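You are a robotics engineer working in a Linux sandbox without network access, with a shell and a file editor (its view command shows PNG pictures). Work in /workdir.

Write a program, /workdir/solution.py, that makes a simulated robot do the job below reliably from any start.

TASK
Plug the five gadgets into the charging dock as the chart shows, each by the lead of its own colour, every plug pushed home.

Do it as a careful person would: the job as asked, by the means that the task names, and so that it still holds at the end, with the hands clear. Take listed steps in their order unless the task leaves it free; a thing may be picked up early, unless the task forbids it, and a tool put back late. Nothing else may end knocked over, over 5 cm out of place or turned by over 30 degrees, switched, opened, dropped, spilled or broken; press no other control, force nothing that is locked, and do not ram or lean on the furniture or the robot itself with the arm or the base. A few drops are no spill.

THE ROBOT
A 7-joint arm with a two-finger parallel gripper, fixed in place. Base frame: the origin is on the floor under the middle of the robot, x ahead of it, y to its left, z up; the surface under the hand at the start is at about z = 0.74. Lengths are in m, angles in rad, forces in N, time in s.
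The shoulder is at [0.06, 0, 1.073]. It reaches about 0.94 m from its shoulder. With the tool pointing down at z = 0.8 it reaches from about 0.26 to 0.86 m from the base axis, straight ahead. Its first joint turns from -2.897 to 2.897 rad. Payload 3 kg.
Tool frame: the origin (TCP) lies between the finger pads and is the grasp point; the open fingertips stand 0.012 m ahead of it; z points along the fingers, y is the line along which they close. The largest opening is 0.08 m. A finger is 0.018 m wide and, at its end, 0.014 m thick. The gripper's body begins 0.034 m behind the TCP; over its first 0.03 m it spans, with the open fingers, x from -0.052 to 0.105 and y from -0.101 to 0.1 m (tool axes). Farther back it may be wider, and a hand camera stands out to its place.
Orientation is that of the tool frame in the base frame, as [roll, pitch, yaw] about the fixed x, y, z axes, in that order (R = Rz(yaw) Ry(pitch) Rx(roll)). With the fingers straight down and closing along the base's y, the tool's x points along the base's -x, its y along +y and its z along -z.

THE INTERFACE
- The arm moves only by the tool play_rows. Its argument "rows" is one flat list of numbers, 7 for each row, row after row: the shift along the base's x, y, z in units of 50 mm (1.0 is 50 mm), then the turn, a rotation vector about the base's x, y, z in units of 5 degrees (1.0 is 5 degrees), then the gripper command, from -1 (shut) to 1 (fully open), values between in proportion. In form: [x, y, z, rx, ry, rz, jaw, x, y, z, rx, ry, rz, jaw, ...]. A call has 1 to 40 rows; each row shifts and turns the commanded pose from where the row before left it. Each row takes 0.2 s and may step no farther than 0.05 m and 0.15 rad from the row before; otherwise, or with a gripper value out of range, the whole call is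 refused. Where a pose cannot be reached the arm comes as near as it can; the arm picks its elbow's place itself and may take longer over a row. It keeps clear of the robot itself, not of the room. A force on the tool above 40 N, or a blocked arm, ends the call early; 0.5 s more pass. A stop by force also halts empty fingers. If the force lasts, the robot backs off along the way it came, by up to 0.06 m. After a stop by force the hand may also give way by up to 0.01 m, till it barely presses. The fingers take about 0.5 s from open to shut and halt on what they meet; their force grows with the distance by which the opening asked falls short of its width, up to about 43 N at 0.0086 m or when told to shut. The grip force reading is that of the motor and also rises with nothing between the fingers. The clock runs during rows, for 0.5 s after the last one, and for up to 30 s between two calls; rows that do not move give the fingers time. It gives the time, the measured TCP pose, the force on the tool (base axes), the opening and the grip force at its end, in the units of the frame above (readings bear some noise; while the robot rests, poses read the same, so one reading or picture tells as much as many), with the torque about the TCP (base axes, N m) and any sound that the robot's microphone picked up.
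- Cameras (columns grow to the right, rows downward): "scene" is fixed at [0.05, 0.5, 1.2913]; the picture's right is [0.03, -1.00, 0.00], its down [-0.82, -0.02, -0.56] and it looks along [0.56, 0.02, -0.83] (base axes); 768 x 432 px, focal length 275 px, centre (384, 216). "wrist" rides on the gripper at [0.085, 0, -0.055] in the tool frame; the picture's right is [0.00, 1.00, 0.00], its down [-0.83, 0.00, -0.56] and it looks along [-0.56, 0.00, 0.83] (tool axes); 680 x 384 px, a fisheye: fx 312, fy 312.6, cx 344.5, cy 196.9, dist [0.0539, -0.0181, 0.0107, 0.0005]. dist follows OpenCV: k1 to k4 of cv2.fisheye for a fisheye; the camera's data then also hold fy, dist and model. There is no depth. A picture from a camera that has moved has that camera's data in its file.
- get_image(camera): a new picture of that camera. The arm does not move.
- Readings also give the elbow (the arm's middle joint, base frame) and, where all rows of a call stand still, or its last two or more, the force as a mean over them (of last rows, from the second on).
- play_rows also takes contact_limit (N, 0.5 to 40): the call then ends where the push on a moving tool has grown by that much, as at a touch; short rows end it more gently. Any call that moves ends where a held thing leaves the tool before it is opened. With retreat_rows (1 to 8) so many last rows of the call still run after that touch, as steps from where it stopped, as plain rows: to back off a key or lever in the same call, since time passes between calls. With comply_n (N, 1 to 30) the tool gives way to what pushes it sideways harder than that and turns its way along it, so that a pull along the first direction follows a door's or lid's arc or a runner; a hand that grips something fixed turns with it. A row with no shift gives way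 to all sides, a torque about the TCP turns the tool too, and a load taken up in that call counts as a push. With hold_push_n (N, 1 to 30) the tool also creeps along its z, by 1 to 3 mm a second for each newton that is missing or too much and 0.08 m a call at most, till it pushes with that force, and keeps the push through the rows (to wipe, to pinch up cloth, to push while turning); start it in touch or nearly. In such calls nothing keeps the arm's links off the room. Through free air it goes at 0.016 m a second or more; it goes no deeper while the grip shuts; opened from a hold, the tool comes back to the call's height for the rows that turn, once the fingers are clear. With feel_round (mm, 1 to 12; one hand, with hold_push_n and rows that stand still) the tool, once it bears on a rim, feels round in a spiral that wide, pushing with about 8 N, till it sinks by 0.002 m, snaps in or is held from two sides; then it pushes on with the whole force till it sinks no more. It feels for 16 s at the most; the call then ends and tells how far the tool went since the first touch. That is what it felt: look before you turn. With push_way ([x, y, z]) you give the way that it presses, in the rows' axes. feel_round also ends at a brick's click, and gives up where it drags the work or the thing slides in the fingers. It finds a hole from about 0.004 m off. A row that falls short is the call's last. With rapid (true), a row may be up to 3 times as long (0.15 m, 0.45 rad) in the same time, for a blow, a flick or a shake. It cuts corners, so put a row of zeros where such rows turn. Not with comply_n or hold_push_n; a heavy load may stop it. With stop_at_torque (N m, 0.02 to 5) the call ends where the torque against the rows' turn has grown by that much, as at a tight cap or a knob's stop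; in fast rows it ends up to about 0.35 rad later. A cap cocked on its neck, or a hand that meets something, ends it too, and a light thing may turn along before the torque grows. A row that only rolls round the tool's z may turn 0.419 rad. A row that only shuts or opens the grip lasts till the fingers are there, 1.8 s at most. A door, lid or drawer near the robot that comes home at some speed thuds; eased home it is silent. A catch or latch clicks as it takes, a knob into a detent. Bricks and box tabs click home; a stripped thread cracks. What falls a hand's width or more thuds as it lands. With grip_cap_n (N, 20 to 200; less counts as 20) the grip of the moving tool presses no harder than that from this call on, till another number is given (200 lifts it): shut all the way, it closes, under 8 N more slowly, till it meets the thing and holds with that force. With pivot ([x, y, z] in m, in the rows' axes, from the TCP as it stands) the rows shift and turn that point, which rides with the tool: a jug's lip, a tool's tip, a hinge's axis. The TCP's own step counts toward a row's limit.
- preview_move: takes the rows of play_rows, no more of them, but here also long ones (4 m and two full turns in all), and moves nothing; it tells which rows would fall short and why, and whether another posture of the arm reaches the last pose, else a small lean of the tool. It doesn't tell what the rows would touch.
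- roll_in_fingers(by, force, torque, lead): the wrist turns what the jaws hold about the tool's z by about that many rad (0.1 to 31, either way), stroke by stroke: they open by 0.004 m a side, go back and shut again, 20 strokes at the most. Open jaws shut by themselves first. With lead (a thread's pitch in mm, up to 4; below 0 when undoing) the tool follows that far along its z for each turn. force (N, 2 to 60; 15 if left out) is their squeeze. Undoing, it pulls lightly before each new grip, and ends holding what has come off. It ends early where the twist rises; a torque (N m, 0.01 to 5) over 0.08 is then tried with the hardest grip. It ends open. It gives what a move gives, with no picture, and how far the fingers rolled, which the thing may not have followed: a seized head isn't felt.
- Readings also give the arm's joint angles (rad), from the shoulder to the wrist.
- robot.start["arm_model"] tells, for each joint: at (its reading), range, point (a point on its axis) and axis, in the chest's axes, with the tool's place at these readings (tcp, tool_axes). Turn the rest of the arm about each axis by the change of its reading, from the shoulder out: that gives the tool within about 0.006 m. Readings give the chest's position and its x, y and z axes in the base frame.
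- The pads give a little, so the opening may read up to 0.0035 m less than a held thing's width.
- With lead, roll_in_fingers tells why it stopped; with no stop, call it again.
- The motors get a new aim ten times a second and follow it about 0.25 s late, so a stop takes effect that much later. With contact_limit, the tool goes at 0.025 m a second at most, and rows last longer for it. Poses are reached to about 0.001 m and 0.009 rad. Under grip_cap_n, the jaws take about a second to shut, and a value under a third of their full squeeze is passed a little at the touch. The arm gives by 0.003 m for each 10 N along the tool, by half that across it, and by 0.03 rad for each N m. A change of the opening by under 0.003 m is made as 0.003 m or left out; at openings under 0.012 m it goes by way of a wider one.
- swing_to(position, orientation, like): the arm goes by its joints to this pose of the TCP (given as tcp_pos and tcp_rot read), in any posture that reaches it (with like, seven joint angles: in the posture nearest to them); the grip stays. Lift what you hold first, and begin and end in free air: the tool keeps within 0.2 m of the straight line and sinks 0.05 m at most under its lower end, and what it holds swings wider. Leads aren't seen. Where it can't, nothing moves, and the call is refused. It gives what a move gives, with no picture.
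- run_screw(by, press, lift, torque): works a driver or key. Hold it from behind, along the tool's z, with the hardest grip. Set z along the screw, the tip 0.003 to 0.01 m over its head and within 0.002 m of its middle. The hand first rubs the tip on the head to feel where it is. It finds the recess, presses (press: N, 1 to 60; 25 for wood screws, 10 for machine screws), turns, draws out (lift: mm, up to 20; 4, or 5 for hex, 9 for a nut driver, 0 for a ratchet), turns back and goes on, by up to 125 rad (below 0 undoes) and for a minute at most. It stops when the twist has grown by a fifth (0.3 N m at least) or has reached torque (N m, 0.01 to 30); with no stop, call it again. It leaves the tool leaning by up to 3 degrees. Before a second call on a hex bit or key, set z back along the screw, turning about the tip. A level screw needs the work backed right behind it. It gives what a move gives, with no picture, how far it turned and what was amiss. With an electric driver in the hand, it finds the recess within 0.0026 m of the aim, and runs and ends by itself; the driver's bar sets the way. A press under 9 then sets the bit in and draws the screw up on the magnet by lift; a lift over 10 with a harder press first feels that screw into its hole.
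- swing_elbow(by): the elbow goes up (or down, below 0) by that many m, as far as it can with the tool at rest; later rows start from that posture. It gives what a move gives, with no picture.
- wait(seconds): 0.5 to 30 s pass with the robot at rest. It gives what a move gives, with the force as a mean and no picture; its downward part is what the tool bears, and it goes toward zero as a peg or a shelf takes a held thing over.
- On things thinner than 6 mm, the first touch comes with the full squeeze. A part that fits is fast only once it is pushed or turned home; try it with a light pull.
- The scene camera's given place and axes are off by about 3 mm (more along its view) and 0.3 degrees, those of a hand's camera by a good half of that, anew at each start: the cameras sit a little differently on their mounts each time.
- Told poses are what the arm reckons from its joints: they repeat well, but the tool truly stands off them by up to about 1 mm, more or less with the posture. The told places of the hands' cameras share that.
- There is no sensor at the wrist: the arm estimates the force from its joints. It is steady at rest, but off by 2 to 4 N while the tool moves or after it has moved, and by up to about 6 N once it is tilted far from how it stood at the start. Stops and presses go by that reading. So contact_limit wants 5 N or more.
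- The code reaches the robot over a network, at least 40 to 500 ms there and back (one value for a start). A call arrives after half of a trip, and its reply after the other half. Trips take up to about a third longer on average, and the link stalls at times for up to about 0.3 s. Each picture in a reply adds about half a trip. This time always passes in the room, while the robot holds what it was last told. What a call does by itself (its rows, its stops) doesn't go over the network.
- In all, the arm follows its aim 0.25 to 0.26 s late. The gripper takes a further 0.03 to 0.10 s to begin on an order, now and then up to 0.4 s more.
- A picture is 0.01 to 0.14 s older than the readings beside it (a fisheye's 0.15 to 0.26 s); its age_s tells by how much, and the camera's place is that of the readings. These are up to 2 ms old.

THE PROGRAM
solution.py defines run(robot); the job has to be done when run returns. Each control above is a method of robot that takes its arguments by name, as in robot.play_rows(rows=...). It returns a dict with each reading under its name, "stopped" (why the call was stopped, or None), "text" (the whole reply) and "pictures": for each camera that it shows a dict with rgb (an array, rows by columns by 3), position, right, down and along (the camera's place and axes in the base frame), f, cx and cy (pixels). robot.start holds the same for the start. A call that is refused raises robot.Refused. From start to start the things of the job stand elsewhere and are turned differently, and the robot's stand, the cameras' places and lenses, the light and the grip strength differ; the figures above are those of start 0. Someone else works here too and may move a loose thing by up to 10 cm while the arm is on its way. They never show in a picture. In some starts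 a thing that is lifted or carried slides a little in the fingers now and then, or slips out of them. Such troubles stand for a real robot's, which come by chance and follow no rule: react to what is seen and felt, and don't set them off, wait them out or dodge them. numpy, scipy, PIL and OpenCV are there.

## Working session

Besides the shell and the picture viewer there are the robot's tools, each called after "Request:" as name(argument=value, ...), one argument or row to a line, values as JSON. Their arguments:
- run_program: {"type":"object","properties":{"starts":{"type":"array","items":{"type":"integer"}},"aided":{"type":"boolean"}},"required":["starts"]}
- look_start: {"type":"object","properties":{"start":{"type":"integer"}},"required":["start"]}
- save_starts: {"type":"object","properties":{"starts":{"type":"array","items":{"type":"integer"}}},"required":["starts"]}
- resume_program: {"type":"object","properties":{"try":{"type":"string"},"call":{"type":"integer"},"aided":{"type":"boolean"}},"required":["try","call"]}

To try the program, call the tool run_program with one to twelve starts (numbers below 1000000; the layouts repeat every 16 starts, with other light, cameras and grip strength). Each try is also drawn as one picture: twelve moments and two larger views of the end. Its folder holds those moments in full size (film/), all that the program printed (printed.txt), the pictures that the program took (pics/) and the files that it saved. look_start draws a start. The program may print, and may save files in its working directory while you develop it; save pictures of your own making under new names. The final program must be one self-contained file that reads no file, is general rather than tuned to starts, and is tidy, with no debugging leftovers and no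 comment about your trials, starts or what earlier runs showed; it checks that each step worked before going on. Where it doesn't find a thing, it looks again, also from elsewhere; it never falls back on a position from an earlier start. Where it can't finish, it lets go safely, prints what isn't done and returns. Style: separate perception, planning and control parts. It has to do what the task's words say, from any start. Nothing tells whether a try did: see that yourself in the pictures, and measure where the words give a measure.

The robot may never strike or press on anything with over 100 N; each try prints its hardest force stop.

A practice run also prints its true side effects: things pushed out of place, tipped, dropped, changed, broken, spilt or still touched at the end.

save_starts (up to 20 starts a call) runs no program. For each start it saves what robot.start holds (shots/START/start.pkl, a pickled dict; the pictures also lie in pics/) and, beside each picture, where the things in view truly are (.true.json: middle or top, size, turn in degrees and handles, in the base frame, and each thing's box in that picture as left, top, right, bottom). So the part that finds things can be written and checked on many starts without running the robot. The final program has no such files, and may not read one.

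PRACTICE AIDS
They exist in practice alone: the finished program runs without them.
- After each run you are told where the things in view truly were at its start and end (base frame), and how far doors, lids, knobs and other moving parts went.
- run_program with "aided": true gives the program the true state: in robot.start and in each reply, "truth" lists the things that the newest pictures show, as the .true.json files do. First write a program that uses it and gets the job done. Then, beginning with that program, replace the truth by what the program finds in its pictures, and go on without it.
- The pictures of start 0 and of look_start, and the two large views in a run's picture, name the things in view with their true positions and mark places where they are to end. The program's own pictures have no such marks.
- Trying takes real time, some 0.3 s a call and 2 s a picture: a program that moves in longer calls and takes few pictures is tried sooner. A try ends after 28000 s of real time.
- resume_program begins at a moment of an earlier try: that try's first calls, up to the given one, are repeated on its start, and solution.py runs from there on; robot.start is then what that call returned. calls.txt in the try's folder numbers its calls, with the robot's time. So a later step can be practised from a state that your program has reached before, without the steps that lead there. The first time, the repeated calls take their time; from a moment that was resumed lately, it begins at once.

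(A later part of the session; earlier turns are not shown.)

```bash
cd /workdir; cat src/m_kin.py src/n_room.py src/o_plan.py
```

```text
# ======================================================================================================
# Planning
# ======================================================================================================

class Kinematics:
    """The arm's joints, from the model that the robot tells."""

    def __init__(self, start):
        model, chest = start["arm_model"], np.array(start["chest axes"], float).T
        origin = np.array(start["chest position"], float)
        self.rest, self.limits = np.array(model["at"]), np.array(model["range"])
        self.limits[3, 0] = max(self.limits[3, 0], 0.7)         # the elbow stays a little bent
        self.axes = np.array([unit(chest @ a) for a in model["axis"]])
        self.points = np.array(model["point"]) @ chest.T + origin
        self.tcp, self.tool = chest @ model["tcp"] + origin, chest @ np.array(model["tool_axes"]).T

    def forward(self, joints):
        """The TCP, the tool's axes, and each joint's axis and a point on it."""
        r, t, axes, points = np.eye(3), np.zeros(3), [], []
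        steps = Rotation.from_rotvec(self.axes * (joints - self.rest)[:, None]).as_matrix()
        for axis, point, step in zip(self.axes, self.points, steps):
            axes.append(r @ axis)
            points.append(r @ point + t)
            t, r = t + r @ (point - step @ point), r @ step
        return r @ self.tcp + t, r @ self.tool, np.array(axes), np.array(points)

    def plain_posture(self, position, axes):
        """Elbow up, facing the position, with the last joint turned the way that its range allows."""
        offset = position - self.points[0]
        joints = np.array([np.arctan2(offset[1], offset[0]), 0.4, 0, 1.9, 0, 0.85, 0])
        flat, heading = self.forward(joints)[1], level(axes[:, 0])
        middle = self.limits[6].mean()
        twist = np.arctan2(heading @ flat[:, 1], heading @ flat[:, 0])
        joints[6] = (twist - middle + np.pi) % (2 * np.pi) - np.pi + middle
        return joints

    def solve(self, position, axes):
        """Joint angles near the plain posture that reach this pose, or None."""
        low, high = self.limits[:, 0] + 0.06, self.limits[:, 1] - 0.06
        joints = np.clip(self.plain_posture(position, axes), low, high)
        for _ in range(40):
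            tcp, tool, joint_axes, points = self.forward(joints)
            error = np.r_[position - tcp, 0.3 * turn_between(tool, axes)]
            if np.linalg.norm(error) < 5e-4:
                return joints
            jacobian = np.vstack([np.cross(joint_axes, tcp - points).T, 0.3 * joint_axes.T])
            for _ in range(3):
                step = jacobian.T @ np.linalg.solve(jacobian @ jacobian.T + 2e-4 * np.eye(6), error)
                stuck = ((joints <= low) & (step < 0)) | ((joints >= high) & (step > 0))
                if not stuck.any():
                    break
                jacobian[:, stuck] = 0
            joints = np.clip(joints + step * min(1.0, 0.3 / max(np.abs(step).max(), 1e-9)), low, high)
        return None

    def heading_change(self, from_position, from_axes, to_position, to_axes):
        """The turn about the vertical between two poses, the way round that the last joint can go."""
        a, b = self.plain_posture(from_position, from_axes), self.plain_posture(to_position, to_axes)
        return (b[0] - a[0]) - (b[6] - a[6])

    def line(self, start, goal, step=0.03):
        """Poses on the straight way from one pose to another, at most a row apart."""
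        (p0, r0), (p1, r1) = start, goal
        swing = self.heading_change(p0, r0, p1, r1)
        rest = turn_between(r0, turn(-swing * UP) @ r1)
        count = int(max(1, np.ceil(np.linalg.norm(p1 - p0) / step), np.ceil((abs(swing) + np.linalg.norm(rest)) / 0.13)))
        return [(p0 + (p1 - p0) * s, turn(swing * s * UP) @ turn(rest * s) @ r0) for s in np.arange(1, count + 1) / count]

    def reaches(self, *poses):
        return all(self.solve(*pose) is not None for pose in poses)


# The hand in the tool's axes: palm, the box behind it, camera and wrist, each by a low and a high corner.
HAND = np.array([[[-0.032, -0.101, -0.11], [0.032, 0.101, -0.034]], [[-0.052, -0.045, -0.13], [0.0, 0.045, -0.045]],
                 [[0.03, -0.025, -0.11], [0.106, 0.025, -0.048]], [[-0.05, -0.05, -0.26], [0.05, 0.05, -0.11]]])
HAND_CORNERS = np.array([corner for box in HAND for corner in itertools.product(*box.T)])
WRIST_CAMERA = np.array([0.085, 0.0, -0.055])
FINGER = ((-0.005, 0.012, 0.0146), (-0.013, -0.005, 0.021), (-0.034, -0.013, 0.0265))       # from, to, thickness
FINGER_ENDS = np.array([[-0.009, 0.0, 0.012], [0.009, 0.0, 0.012]])


@functools.cache
def finger_boxes(opening):
    """Both fingers, each in three pieces, for they grow thicker toward the palm."""
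    return np.array([np.sort([[-0.009, side * opening / 2, back], [0.009, side * (opening / 2 + thickness), front]], axis=0)
                     for back, front, thickness in FINGER for side in (1, -1)])


def box_distance(points, boxes):
    """How far each point is from the nearest of these boxes; negative inside."""
    beyond = np.abs(points[:, None] - boxes.mean(1)) - (boxes[:, 1] - boxes[:, 0]) / 2
    return (np.linalg.norm(np.maximum(beyond, 0), axis=2) + np.minimum(beyond.max(2), 0)).min(1)


def box_surface(box):
    """Points on the top and the sides of a box."""
    step = 0.007 if np.prod(box[1] - box[0]) < 0.002 else 0.03
    points = np.stack(np.meshgrid(*[np.linspace(a, b, int((b - a) / step) + 2) for a, b in box.T]), -1).reshape(-1, 3)
    return points[(points == box[1]).any(1) | (points == box[0])[:, :2].any(1)]


class Room:
    """What the hand has to keep off: the fixed things, the table, and if it can, the leads that lie about."""

    def __init__(self, bench, loose=np.zeros((0, 3))):
        self.site, self.loose, self.boxes = bench.site, loose, np.array(bench.boxes())
        surface = np.vstack([box_surface(box) for box in self.boxes])
        self.fixed = self.site.at(0, 0, 0) + surface @ np.array([self.site.along, self.site.back, UP])

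    def clearance(self, pose, opening):
        """The hand's distance from the fixed things and, fingers apart, from the table."""
        position, axes = pose
        near = self.fixed[np.linalg.norm(self.fixed - (position - 0.1 * axes[:, 2]), axis=1) < 0.19]
        gaps = box_distance((near - position) @ axes, np.vstack([HAND, finger_boxes(opening)]))
        return min(gaps.min(initial=1.0), (position[2] + HAND_CORNERS @ axes[2]).min() - self.site.table)

    def plug_clearance(self, plug):
        return box_distance(self.site.local(np.vstack(plug.parts())), self.boxes).min()

    def in_the_way(self, pose, boxes, margin):
        """How many points of the leads lie within a margin of these boxes of the tool."""
        position, axes = pose
        near = self.loose[np.linalg.norm(self.loose - position, axis=1) < 0.16]
        return int((box_distance((near - position) @ axes, boxes) < margin).sum())

    def overlook(self, place, radius):
        """Forgets the bits of lead round a place: they are what is being taken."""
        self.loose = self.loose[np.linalg.norm(self.loose - place, axis=1) > radius]

    def crowding(self, place, radius):
        return int((np.linalg.norm((self.loose - place)[:, :2], axis=1) < radius).sum())


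def viewpoint(place, heading, lean):
    """The tool's pose that puts the wrist camera at this place. It looks straight down at a lean of 34."""
    axes = tool_axes(heading, lean)
    return place - axes @ WRIST_CAMERA, axes


def raised(pose, by):
    return pose[0] + by * UP, pose[1]


def plan_route(room, kinematics, start, goal, opening, lowest, held=None):
    """The corners of a way up, across and down, or None.

    It runs as low as the room allows, with the TCP at least this high, and nearer to the robot where the arm is short."""
    for inward in (0.0, 0.05, 0.1):
        for height in room.site.table + np.arange(lowest, 0.4, 0.02):
            rise, fall = (raised((p - inward * level(p), axes), max(0.0, height - p[2])) for p, axes in (start, goal))
            across = kinematics.line(rise, fall, 0.02)
            slopes = kinematics.line(start, rise, 0.02) + kinematics.line(goal, fall, 0.02) if inward else []
            limit = min(0.008, *(room.clearance(pose, opening) for pose in ((start, goal) if inward else (rise, fall))))
            if limit <= 0 or any(room.clearance(pose, opening) < limit for pose in across + slopes):
                continue
            if held and not (all(room.plug_clearance(held.carried(*pose)) > 0.006 for pose in across + slopes)
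                             and all(held.carried(*pose).tip[2] > room.site.table + 0.008 for pose in across)):
                continue
            if kinematics.reaches(rise, fall, *across[1::3]):
                return [rise, fall, goal]
            break
    return None


TAKE_LEAN = 46.0                # the hand's lean over a lying plug; its back just clears the table
PROP_ANGLE = 9.0                # how far from upright a plug stands when it is set on its tip
PROP_FORCE = 14.0               # how hard it is pressed on the table then
FEEL_ANGLE = 50.0               # how far from upright it is when its place in the fingers is felt for
PLAY = 0.004                    # between each finger and the plug, as the hand comes down round it
CAGE = 0.002                    # the same, while the hand shifts its hold
TETHER = 0.22                   # how far from its seated end a lead's other end is worked on


def hold_angle(grip):
    """How far a held plug points away from the fingers' direction, toward the camera, in degrees."""
    return np.degrees(np.arctan2(grip.axis[0], grip.axis[2]))


def fingers_at(place, heading, lean, floor):
    """The tool's pose with the fingers' lowest edge over a place, at the height of floor."""
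    axes = tool_axes(heading, lean)
    lowest = FINGER_ENDS[0 if lean > 0 else 1] if abs(lean) > 5 else FINGER_ENDS.mean(0)
    return np.array([place[0], place[1], floor]) - axes @ lowest, axes


def holding_pose(grip, plug):
    """The tool's pose that puts the held plug where this one is."""
    axes = plug.axes @ grip.axes.T
    return plug.centre - axes @ grip.centre, axes


def upright_pose(grip, tip, heading, tilt=0.0):
    """The tool's pose that puts the held plug's tip at this place, tilted from upright toward heading."""
    axes = tool_axes(heading, tilt - hold_angle(grip))
    return tip - axes @ grip.tip, axes


@dataclass
class Grasp:
    """A way to take a lying plug. Unless it is final, the plug is only moved by it and then taken anew."""
    pose: tuple
    opening: float
    final: bool

    def moved(self, old, new):
        """The same grasp on a plug that lies a little otherwise on the table."""
        swing = turn(np.cross(level(old.axis), level(new.axis)))
        return replace(self, pose=(old.hold + (new.hold - old.hold) * (1, 1, 0) + swing @ (self.pose[0] - old.hold), swing @ self.pose[1]))


def plan_grasp(room, kinematics, plug):
    """The best way to take a lying plug, or None."""
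    underside = max(room.site.table, plug.centre[2] - plug.height / 2 - 0.001)
    if plug.shape == CORD:
        options, floors, shifts = [], (0.0,), (0.0,)
    else:
        options, floors, shifts = [(0, TAKE_LEAN, 0, 0.001, 0)], (0.001, 0.004), (0, 0.006, 0.012)
    for lean, twist, floor, shift in itertools.product((0, 20, -20), (0, 20, -20, 35, -35, 180, 160, -160, 145, -145), floors, shifts):
        askew = min(abs(twist), 180 - abs(twist))
        cost = 2 + abs(lean) / 10 + 600 * floor + 150 * abs(shift - (askew > 0) * 0.006) + askew / 10 + 3 * (abs(twist) > 90)
        options.append((cost, lean, twist, floor, shift))

    def grasp(lean, twist, floor, shift):
        heading, askew = turn(np.radians(twist) * UP) @ plug.axis, np.radians(twist)
        opening = plug.shape.diagonal / abs(np.cos(askew)) + 0.018 * abs(np.tan(askew)) + 2 * PLAY
        return Grasp(fingers_at(plug.hold + shift * plug.axis, heading, lean, underside + floor), opening, lean == TAKE_LEAN)

    def extra_cost(budget, *option):
        way = grasp(*option)
        cost = min(30, room.in_the_way(way.pose, finger_boxes(way.opening + 0.002), 0.001) + room.in_the_way(way.pose, HAND, 0.001) / 4) / 2
        if cost < budget and min(room.clearance(raised(way.pose, h), way.opening) for h in (0, 0.02, 0.05)) > 0.003 \
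                and kinematics.reaches(way.pose, raised(way.pose, 0.05)):
            return cost
        return None

    best = cheapest(sorted(options), extra_cost)
    return best and grasp(*best)


def plan_tow(room, kinematics, plug, cord, anchor):
    """How to draw a plug into the open by its cord: the grasp on the cord and where to take it, or None."""
    site = room.site
    for piece, distance in cord[1:]:
        room.overlook(piece.hold, 0.012)
        if grasp := plan_grasp(room, kinematics, piece):
            break
    else:
        return None
    options = []
    for along, back in itertools.product(np.arange(-0.26, 0.27, 0.02), (-0.15, -0.17, -0.19)):
        place = site.at(along, back, 0)
        to_plug = (plug.centre - place) * (1, 1, 0)
        if anchor is None or np.linalg.norm((place - anchor)[:2]) < LEAD_LENGTH - 0.08 - distance:
            towed = place + min(distance, np.linalg.norm(to_plug)) * unit(to_plug)
            options.append((max(site.local(towed)[1], -0.12) + 0.15 * np.linalg.norm(to_plug), place, unit(to_plug)))
    for _, place, way in sorted(options, key=lambda option: option[0]):
        pose = fingers_at(place, way * np.sign(way @ grasp.pose[1][:, 0]), 0, site.table + 0.004)
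        if room.clearance(pose, 0.02) > 0.005 and kinematics.reaches(pose):
            return grasp, pose
    return None


def plan_rake(room, kinematics, plug):
    """How the shut fingers can draw a plug out into the open: their first and last pose, or None."""
    underside = max(room.site.table, plug.centre[2] - plug.height / 2 - 0.001)
    for behind, degrees, lean in itertools.product((0.014, 0.0), (0, 25, -25, 50, -50), (-20, -10, 0)):
        heading = room.site.heading(degrees)
        floor = underside + (0.0035 if behind else plug.height - 0.002)
        first = fingers_at(plug.centre - behind * heading, heading, lean, floor)
        last = (first[0] + max(0.05, room.site.local(plug.centre)[1] + 0.135) * heading, first[1])
        way = [raised(first, 0.04), first] + kinematics.line(first, last, 0.015)
        if min(room.clearance(pose, 0) for pose in way) > 0.002 and kinematics.reaches(first, last):
            return first, last
    return None


def work_spots(room, near, heading, anchor):
    """Places and headings on the table's free front, the nearest and least turned first."""
    site, spots = room.site, []
    for along, back in itertools.product(np.arange(-0.24, 0.25, 0.02), (-0.09, -0.11, -0.13, -0.15, -0.17)):
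        place = site.at(along, back, 0)
        if anchor is None or np.linalg.norm((place - anchor)[:2]) < TETHER:
            for degrees in range(-105, 106, 15):
                turned = np.degrees(np.arccos(np.clip(site.heading(degrees) @ level(heading), -1, 1)))
                cost = np.linalg.norm((place - near)[:2]) / 0.04 + turned / 40 + abs(degrees) / 120
                spots.append((cost, place, site.heading(degrees)))
    return sorted(spots, key=lambda spot: spot[0])


def cheapest(options, extra_cost):
    """Of options sorted by a first cost, the one with the least whole cost. extra_cost gives None to rule one out."""
    best = (np.inf, None)
    for cost, *option in options:
        if cost >= best[0]:
            break
        extra = extra_cost(best[0] - cost, *option)
        if extra is not None and cost + extra < best[0]:
            best = (cost + extra, option)
    return best[1]


def plan_lay_down(room, kinematics, grip, pose, anchor):
    """Where to lay a held plug so that the leaning hand has room round it: the plug as it will lie, or None."""
    plug, opening = grip.carried(*pose), grip.shape.diagonal + 2 * CAGE

    def extra_cost(budget, place, heading):
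        laid = lying(plug.shape, place, heading, room.site.table, plug.on_edge)
        poses = [fingers_at(laid.hold, heading, lean, room.site.table + 0.001) for lean in (0, TAKE_LEAN)]
        poses.append(holding_pose(grip, laid))
        cost = sum(room.crowding(place + s * heading, 0.016) for s in (-0.02, 0, 0.02)) / 3
        cost += room.in_the_way(poses[1], finger_boxes(opening), 0.006) / 2 + room.in_the_way(poses[1], HAND, 0.002) / 8
        if cost < budget and min(room.clearance(pose, opening) for pose in poses) > 0.006 and kinematics.reaches(*poses):
            return cost
        return None

    spot = cheapest(work_spots(room, plug.centre, plug.axis, anchor), extra_cost)
    return spot and lying(plug.shape, *spot, room.site.table, plug.on_edge)


def plan_pivot(room, kinematics, grip, pose, anchor, tilt):
    """Where to set a held plug on its tip to turn it in the fingers: the tool's pose, or None."""
    def extra_cost(budget, place, heading):
        first = upright_pose(grip, place, heading, tilt)
        last = (first[0] + 0.022 * heading - 0.003 * UP, first[1])
        feeling = upright_pose(slid(grip, angle=np.radians(-2 * tilt)), place, heading, FEEL_ANGLE)
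        cost = room.crowding(place, 0.016) / 2 + (room.in_the_way(first, HAND, 0.002) + room.in_the_way(last, HAND, 0.002)) / 8
        if cost < budget and min(room.clearance(p, grip.across) for p in (first, raised(last, 0.003), raised(feeling, -0.004))) > 0.002 \
                and kinematics.reaches(first, last, raised(first, 0.03), feeling):
            return cost
        return None

    spot = cheapest(work_spots(room, grip.carried(*pose).centre, pose[1][:, 0], anchor), extra_cost)
    return spot and upright_pose(grip, *spot, tilt)


def plan_put_down(room, kinematics, grip, pose, anchor):
    """Where to let go of a held plug so that it comes to lie on the free table: the tool's pose, or None."""
    def release(place, heading):
        axes = tool_axes(heading, min(30.0, 90 - hold_angle(grip)))
        lowest = min((np.vstack(grip.parts() + [FINGER_ENDS]) @ axes[2]))
        return place - (axes @ grip.centre) * (1, 1, 0) + (0.003 - lowest) * UP, axes

    def extra_cost(budget, place, heading):
        cost, pose = room.crowding(place, 0.03) / 5, release(place, heading)
        return cost if cost < budget and room.clearance(pose, 0.04) > 0.005 and kinematics.reaches(pose) else None

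    spot = cheapest(work_spots(room, grip.carried(*pose).centre, pose[1][:, 0], anchor), extra_cost)
    return spot and release(*spot)


def plan_insertion(room, kinematics, grip, socket):
    """The heading with which the hand has most room to put the held plug into this socket, or None."""
    if grip.shape == SMALL_ROUND:
        choices = (0, -30, 30, -60, 60, -90, 90)
    else:
        choices = (-90, 90) if grip.on_edge else (0,)
    options = []
    for degrees in choices:
        heading = room.site.heading(degrees)
        home, over = (upright_pose(grip, socket.place + h * UP, heading) for h in (-grip.shape.tip, 0.03))
        gap = room.clearance(home, grip.across)
        if gap > (0.001 if grip.shape == WIDE else 0.003) and kinematics.reaches(home, over):
            options.append((min(gap, 0.008) - abs(degrees) * 1e-5, degrees))
    return room.site.heading(max(options)[1]) if options else None


def best_hold_angle(room, kinematics, grip, socket, square):
    """The angle in the fingers that does for this socket with the least turning and some to spare, or None.

    A plug that may be askew between the pads has to be turned by some degrees: that squares it."""
    @functools.cache
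    def works(angle):
        return plan_insertion(room, kinematics, slid(grip, angle=np.radians(angle - now)), socket) is not None

    now = hold_angle(grip)
    if square and works(now):
        return now
    for spare in (4, 2, 0):
        for angle in range(26, 1, -2):
            if abs(angle - now) > (2 if square else 7) and all(works(angle + off) for off in (0, spare, -spare)):
                return angle
    return None


class TapSearch:
    """Where a hole may be, after taps that missed it. Offsets are across and along the camera's line of sight."""

    def __init__(self, window, doubt):
        self.window = np.array(window)
        self.grid = np.stack(np.meshgrid(*[np.arange(-0.005, 0.00501, 0.0002)] * 2), -1)
        spread = (self.grid / doubt) ** 2
        self.belief = np.exp(-spread.sum(2) / 2) + 0.03 * np.exp(-spread.sum(2) / 12)

    def _finds(self, offset):
        return np.exp(-(((self.grid - offset) / self.window) ** 4).sum(2))

    def missed(self, offset):
        self.belief = self.belief * (1 - 0.85 * self._finds(offset))

    def next(self):
        chance = cv2.filter2D(self.belief, -1, self._finds(np.zeros(2)), borderType=cv2.BORDER_CONSTANT)
        return self.grid[np.unravel_index(chance.argmax(), chance.shape)]
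```

```bash
cd /workdir; cat src/s_arm.py src/t_skills.py
```

```text
# ======================================================================================================
# Control
# ======================================================================================================

class Setback(Exception):
    """A step did not work; the job looks again and starts that plug anew."""


class Arm:
    """Moves the tool to poses. Rows count from the commanded pose, so that is kept beside the measured one."""

    def __init__(self, robot):
        self.robot, self.kinematics = robot, Kinematics(robot.start)
        self.lens, self.jaw, self.reading_error = Lens(), 1.0, np.zeros(3)
        self._read(robot.start)
        self.aim = self.pose
        camera = View(robot.start["pictures"]["wrist"])
        self.camera = ((camera.told_place - self.position) @ self.axes, camera.told_axes @ self.axes)

    def _read(self, reply):
        self.position = np.array(reply["tcp_pos"], float) - self.reading_error
        self.axes = Rotation.from_euler("xyz", reply["tcp_rot"]).as_matrix()
        self.force = np.array(reply["wrist_force"], float)
        self.opening = float(reply["gripper_width"])
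        self.squeeze = float(reply["grasp_force"])
        self.joints = np.array(reply["joint angles"], float)
        self.text = reply.get("text") or ""
        self.stopped = reply.get("stopped")

    @property
    def pose(self):
        return self.position, self.axes

    @property
    def held_width(self):
        """The width of what is held, allowing for the give of the pads."""
        return self.opening + 0.00105

    def follow(self, poses, **options):
        """Goes through these poses, a row for each. False if that was cut short."""
        for first in range(0, len(poses), 40):
            rows = []
            for position, axes in poses[first:first + 40]:
                rows += [*(position - self.aim[0]) / 0.05, *np.degrees(turn_between(self.aim[1], axes)) / 5, self.jaw]
                self.aim = (position, axes)
            self._read(self.robot.play_rows(rows=[float(v) for v in rows], **options))
            if self.stopped or "out of reach" in self.text:
                self.aim = self.pose
                return False
        return True

    def move(self, *poses, step=0.03, **options):
        """Goes to these poses one after the other, on straight ways."""
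        path = [self.aim]
        for pose in poses:
            if np.linalg.norm(pose[0] - path[-1][0]) + np.linalg.norm(turn_between(path[-1][1], pose[1])) > 1e-6:
                path += self.kinematics.line(path[-1], pose, step)
        return self.follow(path[1:], **options)

    def shift(self, by, **options):
        return self.move((self.aim[0] + by, self.aim[1]), **options)

    def rest(self, rows=2, **options):
        return self.follow([self.aim] * rows, **options)

    def set_jaws(self, opening):
        self.jaw = float(np.clip(opening / 0.04 - 1, -1, 1))

    def jaws(self, opening):
        self.set_jaws(opening)
        self.rest(3)

    def straighten(self):
        """Brings a posture that has wandered back to the plain one. The hand has to be in free air."""
        plain = self.kinematics.solve(*self.aim)
        if plain is None or np.abs(plain - self.joints).max() < 0.3:
            return
        orientation = Rotation.from_matrix(self.aim[1]).as_euler("xyz")
        try:
            self._read(self.robot.swing_to(position=self.aim[0].tolist(), orientation=orientation.tolist(), like=plain.tolist()))
        except self.robot.Refused:
            return
        self.aim = self.pose

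    def look(self):
        """Takes a picture at rest. The camera's told pose is steadier than the tool's, so it corrects that."""
        self.rest(1)
        view = View(self.robot.get_image(camera="wrist")["pictures"]["wrist"], self.lens)
        self.axes = view.told_axes.T @ self.camera[1]
        position = view.told_place - self.axes @ self.camera[0]
        self.reading_error, self.position = self.reading_error + self.position - position, position
        return view


class Handling:
    """Takes one plug from the table into its socket."""

    def __init__(self, arm, bench, views, colour, socket, anchor):
        self.arm, self.kinematics, self.bench, self.views = arm, arm.kinematics, bench, views
        self.room, self.table = Room(bench, clutter(views, bench)), bench.site.table
        self.colour, self.socket, self.anchor = colour, socket, anchor
        self.grip = None                                    # the held plug, in the tool's frame
        self.doubt = np.array([0.0005, 0.0004, 0.02])       # how well that is known: across, along, angle

    def plug_in(self, plug):
        try:
            self.take(plug)
            self.stand_up()
            self.insert()
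        except Setback as setback:
            note("SETBACK", setback)
            self.give_up()
            raise

    def give_up(self):
        """Lays down whatever is held, and leaves the hand open and raised."""
        arm = self.arm
        arm.aim = arm.pose
        if self.grip is not None and arm.opening > 0.002:
            arm.shift(0.015 * UP, step=0.005, grip_cap_n=200)
            pose = plan_put_down(self.room, self.kinematics, self.grip, arm.pose, self.anchor)
            route = pose and plan_route(self.room, self.kinematics, arm.aim, raised(pose, 0.012), self.grip.across, 0.04, self.grip)
            if route and arm.move(*route, contact_limit=12):
                arm.move(pose, step=0.004, contact_limit=6)
        arm.jaws(max(0.024, arm.opening + 0.006))
        arm.shift(0.06 * UP, step=0.01)

    # -- moving and feeling ---------------------------------------------------------------------------

    def carry(self, goal, lowest):
        """Brings the held plug to a pose, and gives up if its cord holds it back."""
        arm = self.arm
        route = plan_route(self.room, self.kinematics, arm.aim, goal, self.grip.across, lowest, self.grip)
        if route is None:
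            raise Setback("there is no free way for the plug")
        if not arm.move(*route, contact_limit=12):
            raise Setback("the plug was held up on its way")
        if arm.opening < 0.003:
            raise Setback("the plug slipped out of the fingers")

    def touch_down(self, depth):
        """Lowers the tool till it touches."""
        if self.arm.shift(-depth * UP, step=0.004, contact_limit=5):
            raise Setback("nothing was touched")

    def fits_the_opening(self):
        return self.grip.shape.thickness - 0.0015 < self.arm.held_width < self.grip.shape.diagonal + 0.0015

    def check_grip(self):
        if not self.fits_the_opening():
            raise Setback("the plug is not between the fingers")

    def sits_square(self):
        """Tells from the opening whether the pads bear on two faces of the plug, and takes note which."""
        ways = [replace(self.grip, on_edge=way) for way in ways_to_lie(self.grip.shape)]
        self.grip = min(ways, key=lambda way: abs(way.across - self.arm.held_width))
        return self.grip.shape == SMALL_ROUND or abs(self.grip.across - self.arm.held_width) < 0.0005

    def see_shoulder(self, view):
        shoulder = Shoulder(view, self.arm.pose, self.colour, self.grip)
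        if shoulder.ray is None:
            raise Setback("the plug is not seen in the fingers")
        return shoulder

    # -- taking ---------------------------------------------------------------------------------------

    def take(self, plug):
        """Ends with the plug held flat on the table by the leaning hand."""
        arm = self.arm
        grasp, plug = self.get_over(plug)
        self.come_down(grasp)
        if not grasp.final:
            self.shut_on(plug)
            if arm.opening < 0.003:
                raise Setback("the fingers missed the plug")
            plug = self.lay_down_and_lean()
        self.shut_at_the_right_place(plug)

    def come_down(self, grasp):
        arm = self.arm
        arm.set_jaws(grasp.opening)
        arm.move(raised(grasp.pose, 0.025), step=0.008)
        if not arm.move(grasp.pose, step=0.005, contact_limit=7) and arm.position[2] > grasp.pose[0][2] + 0.003:
            raise Setback("the fingers did not get down to the table")

    def go_over(self, pose, opening):
        self.arm.set_jaws(opening)
        route = plan_route(self.room, self.kinematics, self.arm.aim, raised(pose, 0.05), opening, 0.16)
        if route is None or not self.arm.move(*route):
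            raise Setback("the hand did not get over the plug")

    def get_over(self, plug):
        """Brings the hand over the plug and looks at it from there: the way to take it, and the plug."""
        for _ in range(4):
            grasp = plan_grasp(self.room, self.kinematics, plug)
            if grasp is None:
                self.draw_out(plug)
                raise Setback("the plug had to be drawn out into the open first")
            self.go_over(grasp.pose, 0.05)
            planned_for, plug = plug, refit_lying([self.arm.look()], self.bench, self.colour, plug)
            note("over", plug, grasp.final, tool_lean(self.arm.axes), grasp.opening)
            if plug.misfit > WORST_MISFIT:
                raise Setback("the plug is no longer where it was")
            if np.linalg.norm((plug.hold - planned_for.hold)[:2]) < 0.003 and plug.axis @ planned_for.axis > 0.995:
                return grasp.moved(planned_for, plug), plug
        raise Setback("the plug does not lie still")

    def draw_out(self, plug):
        """Gets a plug out of a corner: by its cord, or else with the fingertips."""
        arm, cord = self.arm, follow_cord(self.views, self.bench, self.colour, plug)
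        if tow := plan_tow(self.room, self.kinematics, plug, cord, self.anchor):
            grasp, goal = tow
            note("tow", self.bench.site.local(grasp.pose[0]), self.bench.site.local(goal[0]), len(cord))
            self.go_over(grasp.pose, grasp.opening)
            self.come_down(grasp)
            arm.jaws(0)
            note("cord", arm.opening)
            route = plan_route(self.room, self.kinematics, arm.aim, goal, 0.004, 0.035)
            if route and arm.opening > 0.001:
                arm.move(*route, contact_limit=8)
        elif rake := plan_rake(self.room, self.kinematics, plug):
            self.go_over(rake[0], 0)
            arm.move(rake[0], step=0.005, contact_limit=5)
            note("rake", arm.position - rake[0][0])
            arm.shift(rake[1][0] - rake[0][0], step=0.005, contact_limit=15)
        else:
            raise Setback("the hand has no room round the plug")

    def shut_on(self, plug):
        """Shuts the fingers; they bring the plug into line, but it may stay rolled onto a corner."""
        arm = self.arm
        arm.jaws(0)
        middle = plug.centre - ((plug.centre - arm.position) @ arm.axes[:, 1]) * arm.axes[:, 1]
        underside = max(self.table, plug.centre[2] - plug.height / 2 - 0.003)
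        heading = arm.axes[:, 0] * np.sign(level(arm.axes[:, 0]) @ plug.axis)
        self.grip = lying(plug.shape, middle, heading, underside, plug.on_edge).seen_from(*arm.pose)
        square = self.sits_square()
        height = self.grip.height if square else 0.9 * plug.shape.diagonal
        self.grip.centre += (underside + height / 2 - self.grip.carried(*arm.pose).centre[2]) * arm.axes[2]
        note("shut", self.grip, arm.opening, arm.squeeze)

    def lay_down_and_lean(self):
        """Lays the plug where there is room, and leans the hand round it while the loosened fingers keep it there."""
        arm = self.arm
        self.room.overlook(self.grip.carried(*arm.pose).centre, 0.03)
        plug = plan_lay_down(self.room, self.kinematics, self.grip, arm.pose, self.anchor)
        if plug is None:
            raise Setback("there is no room to lay the plug down")
        down, in_line = holding_pose(self.grip, plug), self.fits_the_opening()
        self.carry(raised(down, 0.012), 0.04)
        arm.move(down, step=0.004, contact_limit=6)
        if not in_line or plug.axis @ arm.axes[:, 0] < 0:
            self.grip = None
            raise Setback("the plug had to be moved into the open first")
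        arm.jaws(plug.shape.diagonal + 2 * CAGE)
        self.grip = None
        leans = np.linspace(tool_lean(arm.axes), TAKE_LEAN, 12)
        if not arm.move(*[fingers_at(plug.hold, plug.axis, lean, self.table + 0.002) for lean in leans], step=0.003):
            raise Setback("the hand could not lean round the plug")
        arm.shift(-0.001 * UP)
        return plug

    def shut_at_the_right_place(self, plug):
        """Shuts and looks; if the plug is held too far along, loosens the fingers and shifts them."""
        arm = self.arm
        for _ in range(3):
            self.shut_on(plug)
            view = arm.look()
            shoulder = self.see_shoulder(view)
            off = shoulder.miss(self.grip)
            note("along", off)
            if abs(off) < 0.002:
                break
            arm.jaws(plug.shape.diagonal + 2 * CAGE)
            arm.shift(-off * level(plug.axis), step=0.003)
            plug = replace(plug, centre=plug.centre - off * level(plug.axis))
        else:
            raise Setback("the plug keeps shifting between the fingers")
        self.check_grip()
        self.grip = centred(view, arm.pose, self.colour, slid(self.grip, along=-off))
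        note("grip", self.grip)

    # -- turning it in the fingers --------------------------------------------------------------------

    def stand_up(self):
        """Turns the plug in the fingers till the hand can put it upright into its socket."""
        square = self.grip.shape == SMALL_ROUND
        for _ in range(5):
            wanted = best_hold_angle(self.room, self.kinematics, self.grip, self.socket, square)
            if wanted is None:
                raise Setback("the hand has no room at the socket")
            if wanted == hold_angle(self.grip):
                return
            self.pivot(wanted)
            square = self.sits_square()
        raise Setback("the plug would not turn in the fingers")

    def pivot(self, wanted):
        """Presses the plug's tip on the table and, with a light grip, moves the hand on over it."""
        arm, angle = self.arm, hold_angle(self.grip)
        tilt = np.clip((angle - wanted) / 2, -PROP_ANGLE, PROP_ANGLE)
        pose = plan_pivot(self.room, self.kinematics, self.grip, arm.pose, self.anchor, tilt)
        if pose is None:
            raise Setback("there is no room to turn the plug")
        self.carry(raised(pose, 0.012), 0.045)
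        free, heading = arm.force[2], level(arm.axes[:, 0])
        self.touch_down(0.024)
        propped = self.grip.carried(*arm.pose)
        note("touch", propped.bottom - self.table)
        arm.rest(3, grip_cap_n=20)
        lever, tilts = np.linalg.norm(self.grip.tip - self.grip.hold), np.radians(np.linspace(tilt, tilt + wanted - angle, 4))
        steps = lever * (np.outer(-np.diff(np.sin(tilts)), heading) + np.outer(np.diff(np.cos(tilts)), UP))
        for step in steps + 0.0007 * np.sign(tilt) * heading:
            for _ in range(4):
                if (missing := PROP_FORCE - (arm.force[2] - free)) > 2:
                    arm.shift(-missing / 3000 * UP, step=0.002)
            arm.shift(step, step=0.002)
            note("stroked", arm.force - free * UP)
        stood = arm.pose
        arm.shift(0.016 * UP, step=0.008, grip_cap_n=200)
        self.check_grip()
        self.sits_square()
        self.grip = slid(self.grip, angle=np.radians(wanted - angle))
        self.measure_grip(propped, stood)

    def measure_grip(self, propped, stood):
        """Finds out how the plug sits now: by a second touch, with the hand leaning, and by a look."""
        arm, heading = self.arm, level(self.arm.axes[:, 0])
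        arm.move(raised(upright_pose(self.grip, propped.tip, heading, FEEL_ANGLE), 0.016))
        self.touch_down(0.028)
        touched = arm.pose
        arm.shift(0.008 * UP)
        view = arm.look()
        shoulder = self.see_shoulder(view)

        def errors(grip):
            first, second = grip.carried(*stood), grip.carried(*touched)
            return (shoulder.miss(grip) / 0.00015, (first.bottom - second.bottom) / 0.0004, (second.bottom - self.table) / 0.0008,
                    (first.tip - propped.tip) @ heading / 0.003)

        self.grip = centred(view, arm.pose, self.colour, fit_grip(self.grip, (0.0015, 0.002, 0.2), errors))
        self.doubt = np.array([0.0007, 0.0005, 0.04])
        note("pivoted", self.grip, arm.opening, np.array(errors(self.grip)) + 1e-9)

    # -- putting it in --------------------------------------------------------------------------------

    def insert(self):
        arm, site, socket = self.arm, self.bench.site, self.socket
        heading = plan_insertion(self.room, self.kinematics, self.grip, socket)
        self.carry(upright_pose(self.grip, socket.place + 0.04 * UP, heading), 0.08)
        view = arm.look()
        shoulder, found = self.see_shoulder(view), find_hole(view, socket.place, site, socket.shape.hole, 0.003)
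        note("hover", shoulder.miss(self.grip), found and found[1], arm.joints)
        if abs(shoulder.miss(self.grip)) > 0.0008:
            self.doubt = np.array([0.0015, 0.005, 0.06])
        self.grip = fit_grip(self.grip, self.doubt, lambda grip: shoulder.miss(grip) / 0.00015)
        touched, free = self.touch_beside(heading)
        self.grip, hole = locate_hole(self.grip, self.doubt, shoulder, touched, socket.place, found and (view, found[0]))
        note("grip", self.grip, "hole", site.local(hole) - site.local(socket.place))
        self.tap_in(hole, heading, free)
        self.let_go()

    def touch_beside(self, heading):
        """Touches the top next to the hole, on its other side if something lies there. Gives the pose, and the force when free."""
        arm, site, place, touches = self.arm, self.bench.site, self.socket.place, []
        beside = 0.008 * site.back if self.socket.shape == WIDE else -0.0115 * np.sign(site.local(place)[0] + 0.01) * site.along
        for side in (1, -1, 0.9):
            arm.move(upright_pose(self.grip, place + side * beside + 0.007 * UP, heading), step=0.01)
            free = arm.force[2]
            self.touch_down(0.013)
            touches.append((-self.depth_in(place), arm.pose, free))
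            note("touch", touches[-1][0], arm.force[2] - free)
            if touches[-1][0] < 0.0012:
                break
            arm.shift(0.004 * UP)
        return min(touches, key=lambda touch: touch[0])[1:]

    def depth_in(self, hole):
        return hole[2] - self.grip.carried(*self.arm.pose).bottom

    def tap_in(self, hole, heading, free):
        """Taps round the hole's likeliest place till the tip goes in."""
        arm, plane = self.arm, np.array([np.cross(UP, heading), heading])
        window = (0.0005, 0.0007) if self.socket.shape == WIDE else (0.0008, 0.0009)
        search, stray = TapSearch(window, (0.0004, 0.0004 + self.doubt[0])), np.zeros(2)

        def lower(offset, height):
            """Comes down at this offset from the hole; gives the offset that the tip has in fact."""
            pose = upright_pose(self.grip, hole + (offset - stray) @ plane, heading)
            up = (arm.aim[0] + (pose[0][2] + 0.004 - arm.aim[0][2]) * UP, arm.aim[1])
            arm.move(up, raised(pose, 0.004), step=0.006)
            arm.move(raised(pose, height), step=0.002)
            return plane @ (self.grip.carried(*arm.pose).tip - hole)

        stray = lower(np.zeros(2), 0.001)
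        for _ in range(16):
            aim = search.next()
            offset = lower(aim, -0.003)
            if self.depth_in(hole) > 0.0004:
                arm.shift(-0.003 * UP, step=0.002)
            note("tap", aim, offset, self.depth_in(hole), arm.force[2] - free)
            if self.depth_in(hole) > 0.0023:
                return self.push_home(hole, free)
            search.missed(offset)
            stray = stray + 0.6 * (offset - aim)
        raise Setback("the plug did not find the hole")

    def push_home(self, hole, free):
        """Pushes straight down till the plug snaps in. Where it sticks, it is rocked about its tip."""
        arm, column, snapped = self.arm, self.arm.position, "snap" in self.arm.text
        rocks, last = iter((5, -10, 14, -18, 9)), 0.0
        for _ in range(40):
            depth, push = self.depth_in(hole), arm.force[2] - free
            note("push", depth, push, snapped, arm.position - column, arm.force)
            if snapped and push > 15:
                return
            if push > 29 or (push > 17 and depth < last + 0.0003 and depth < self.grip.shape.tip - 0.004):
                note("JAM")
                if (angle := next(rocks, None)) is None:
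                    break
                swing, tip = turn(np.radians(angle) * arm.axes[:, 1]), self.grip.carried(*arm.pose).tip
                arm.move((tip + swing @ (arm.position - tip) - 0.004 * UP, swing @ arm.aim[1]), step=0.001)
                column = arm.position
            else:
                arm.shift(0.5 * (column - arm.position) * (1, 1, 0) - np.clip((33 - push) / 4000, 0.0015, 0.004) * UP, step=0.002)
            snapped, last = snapped or "snap" in arm.text, depth
        raise Setback("the plug would not go home")

    def let_go(self):
        arm = self.arm
        arm.shift((arm.position - arm.aim[0]) * (0, 0, 1))
        arm.jaws(self.grip.across + 0.003)
        self.grip = None
        arm.shift(0.06 * UP, step=0.01)
```

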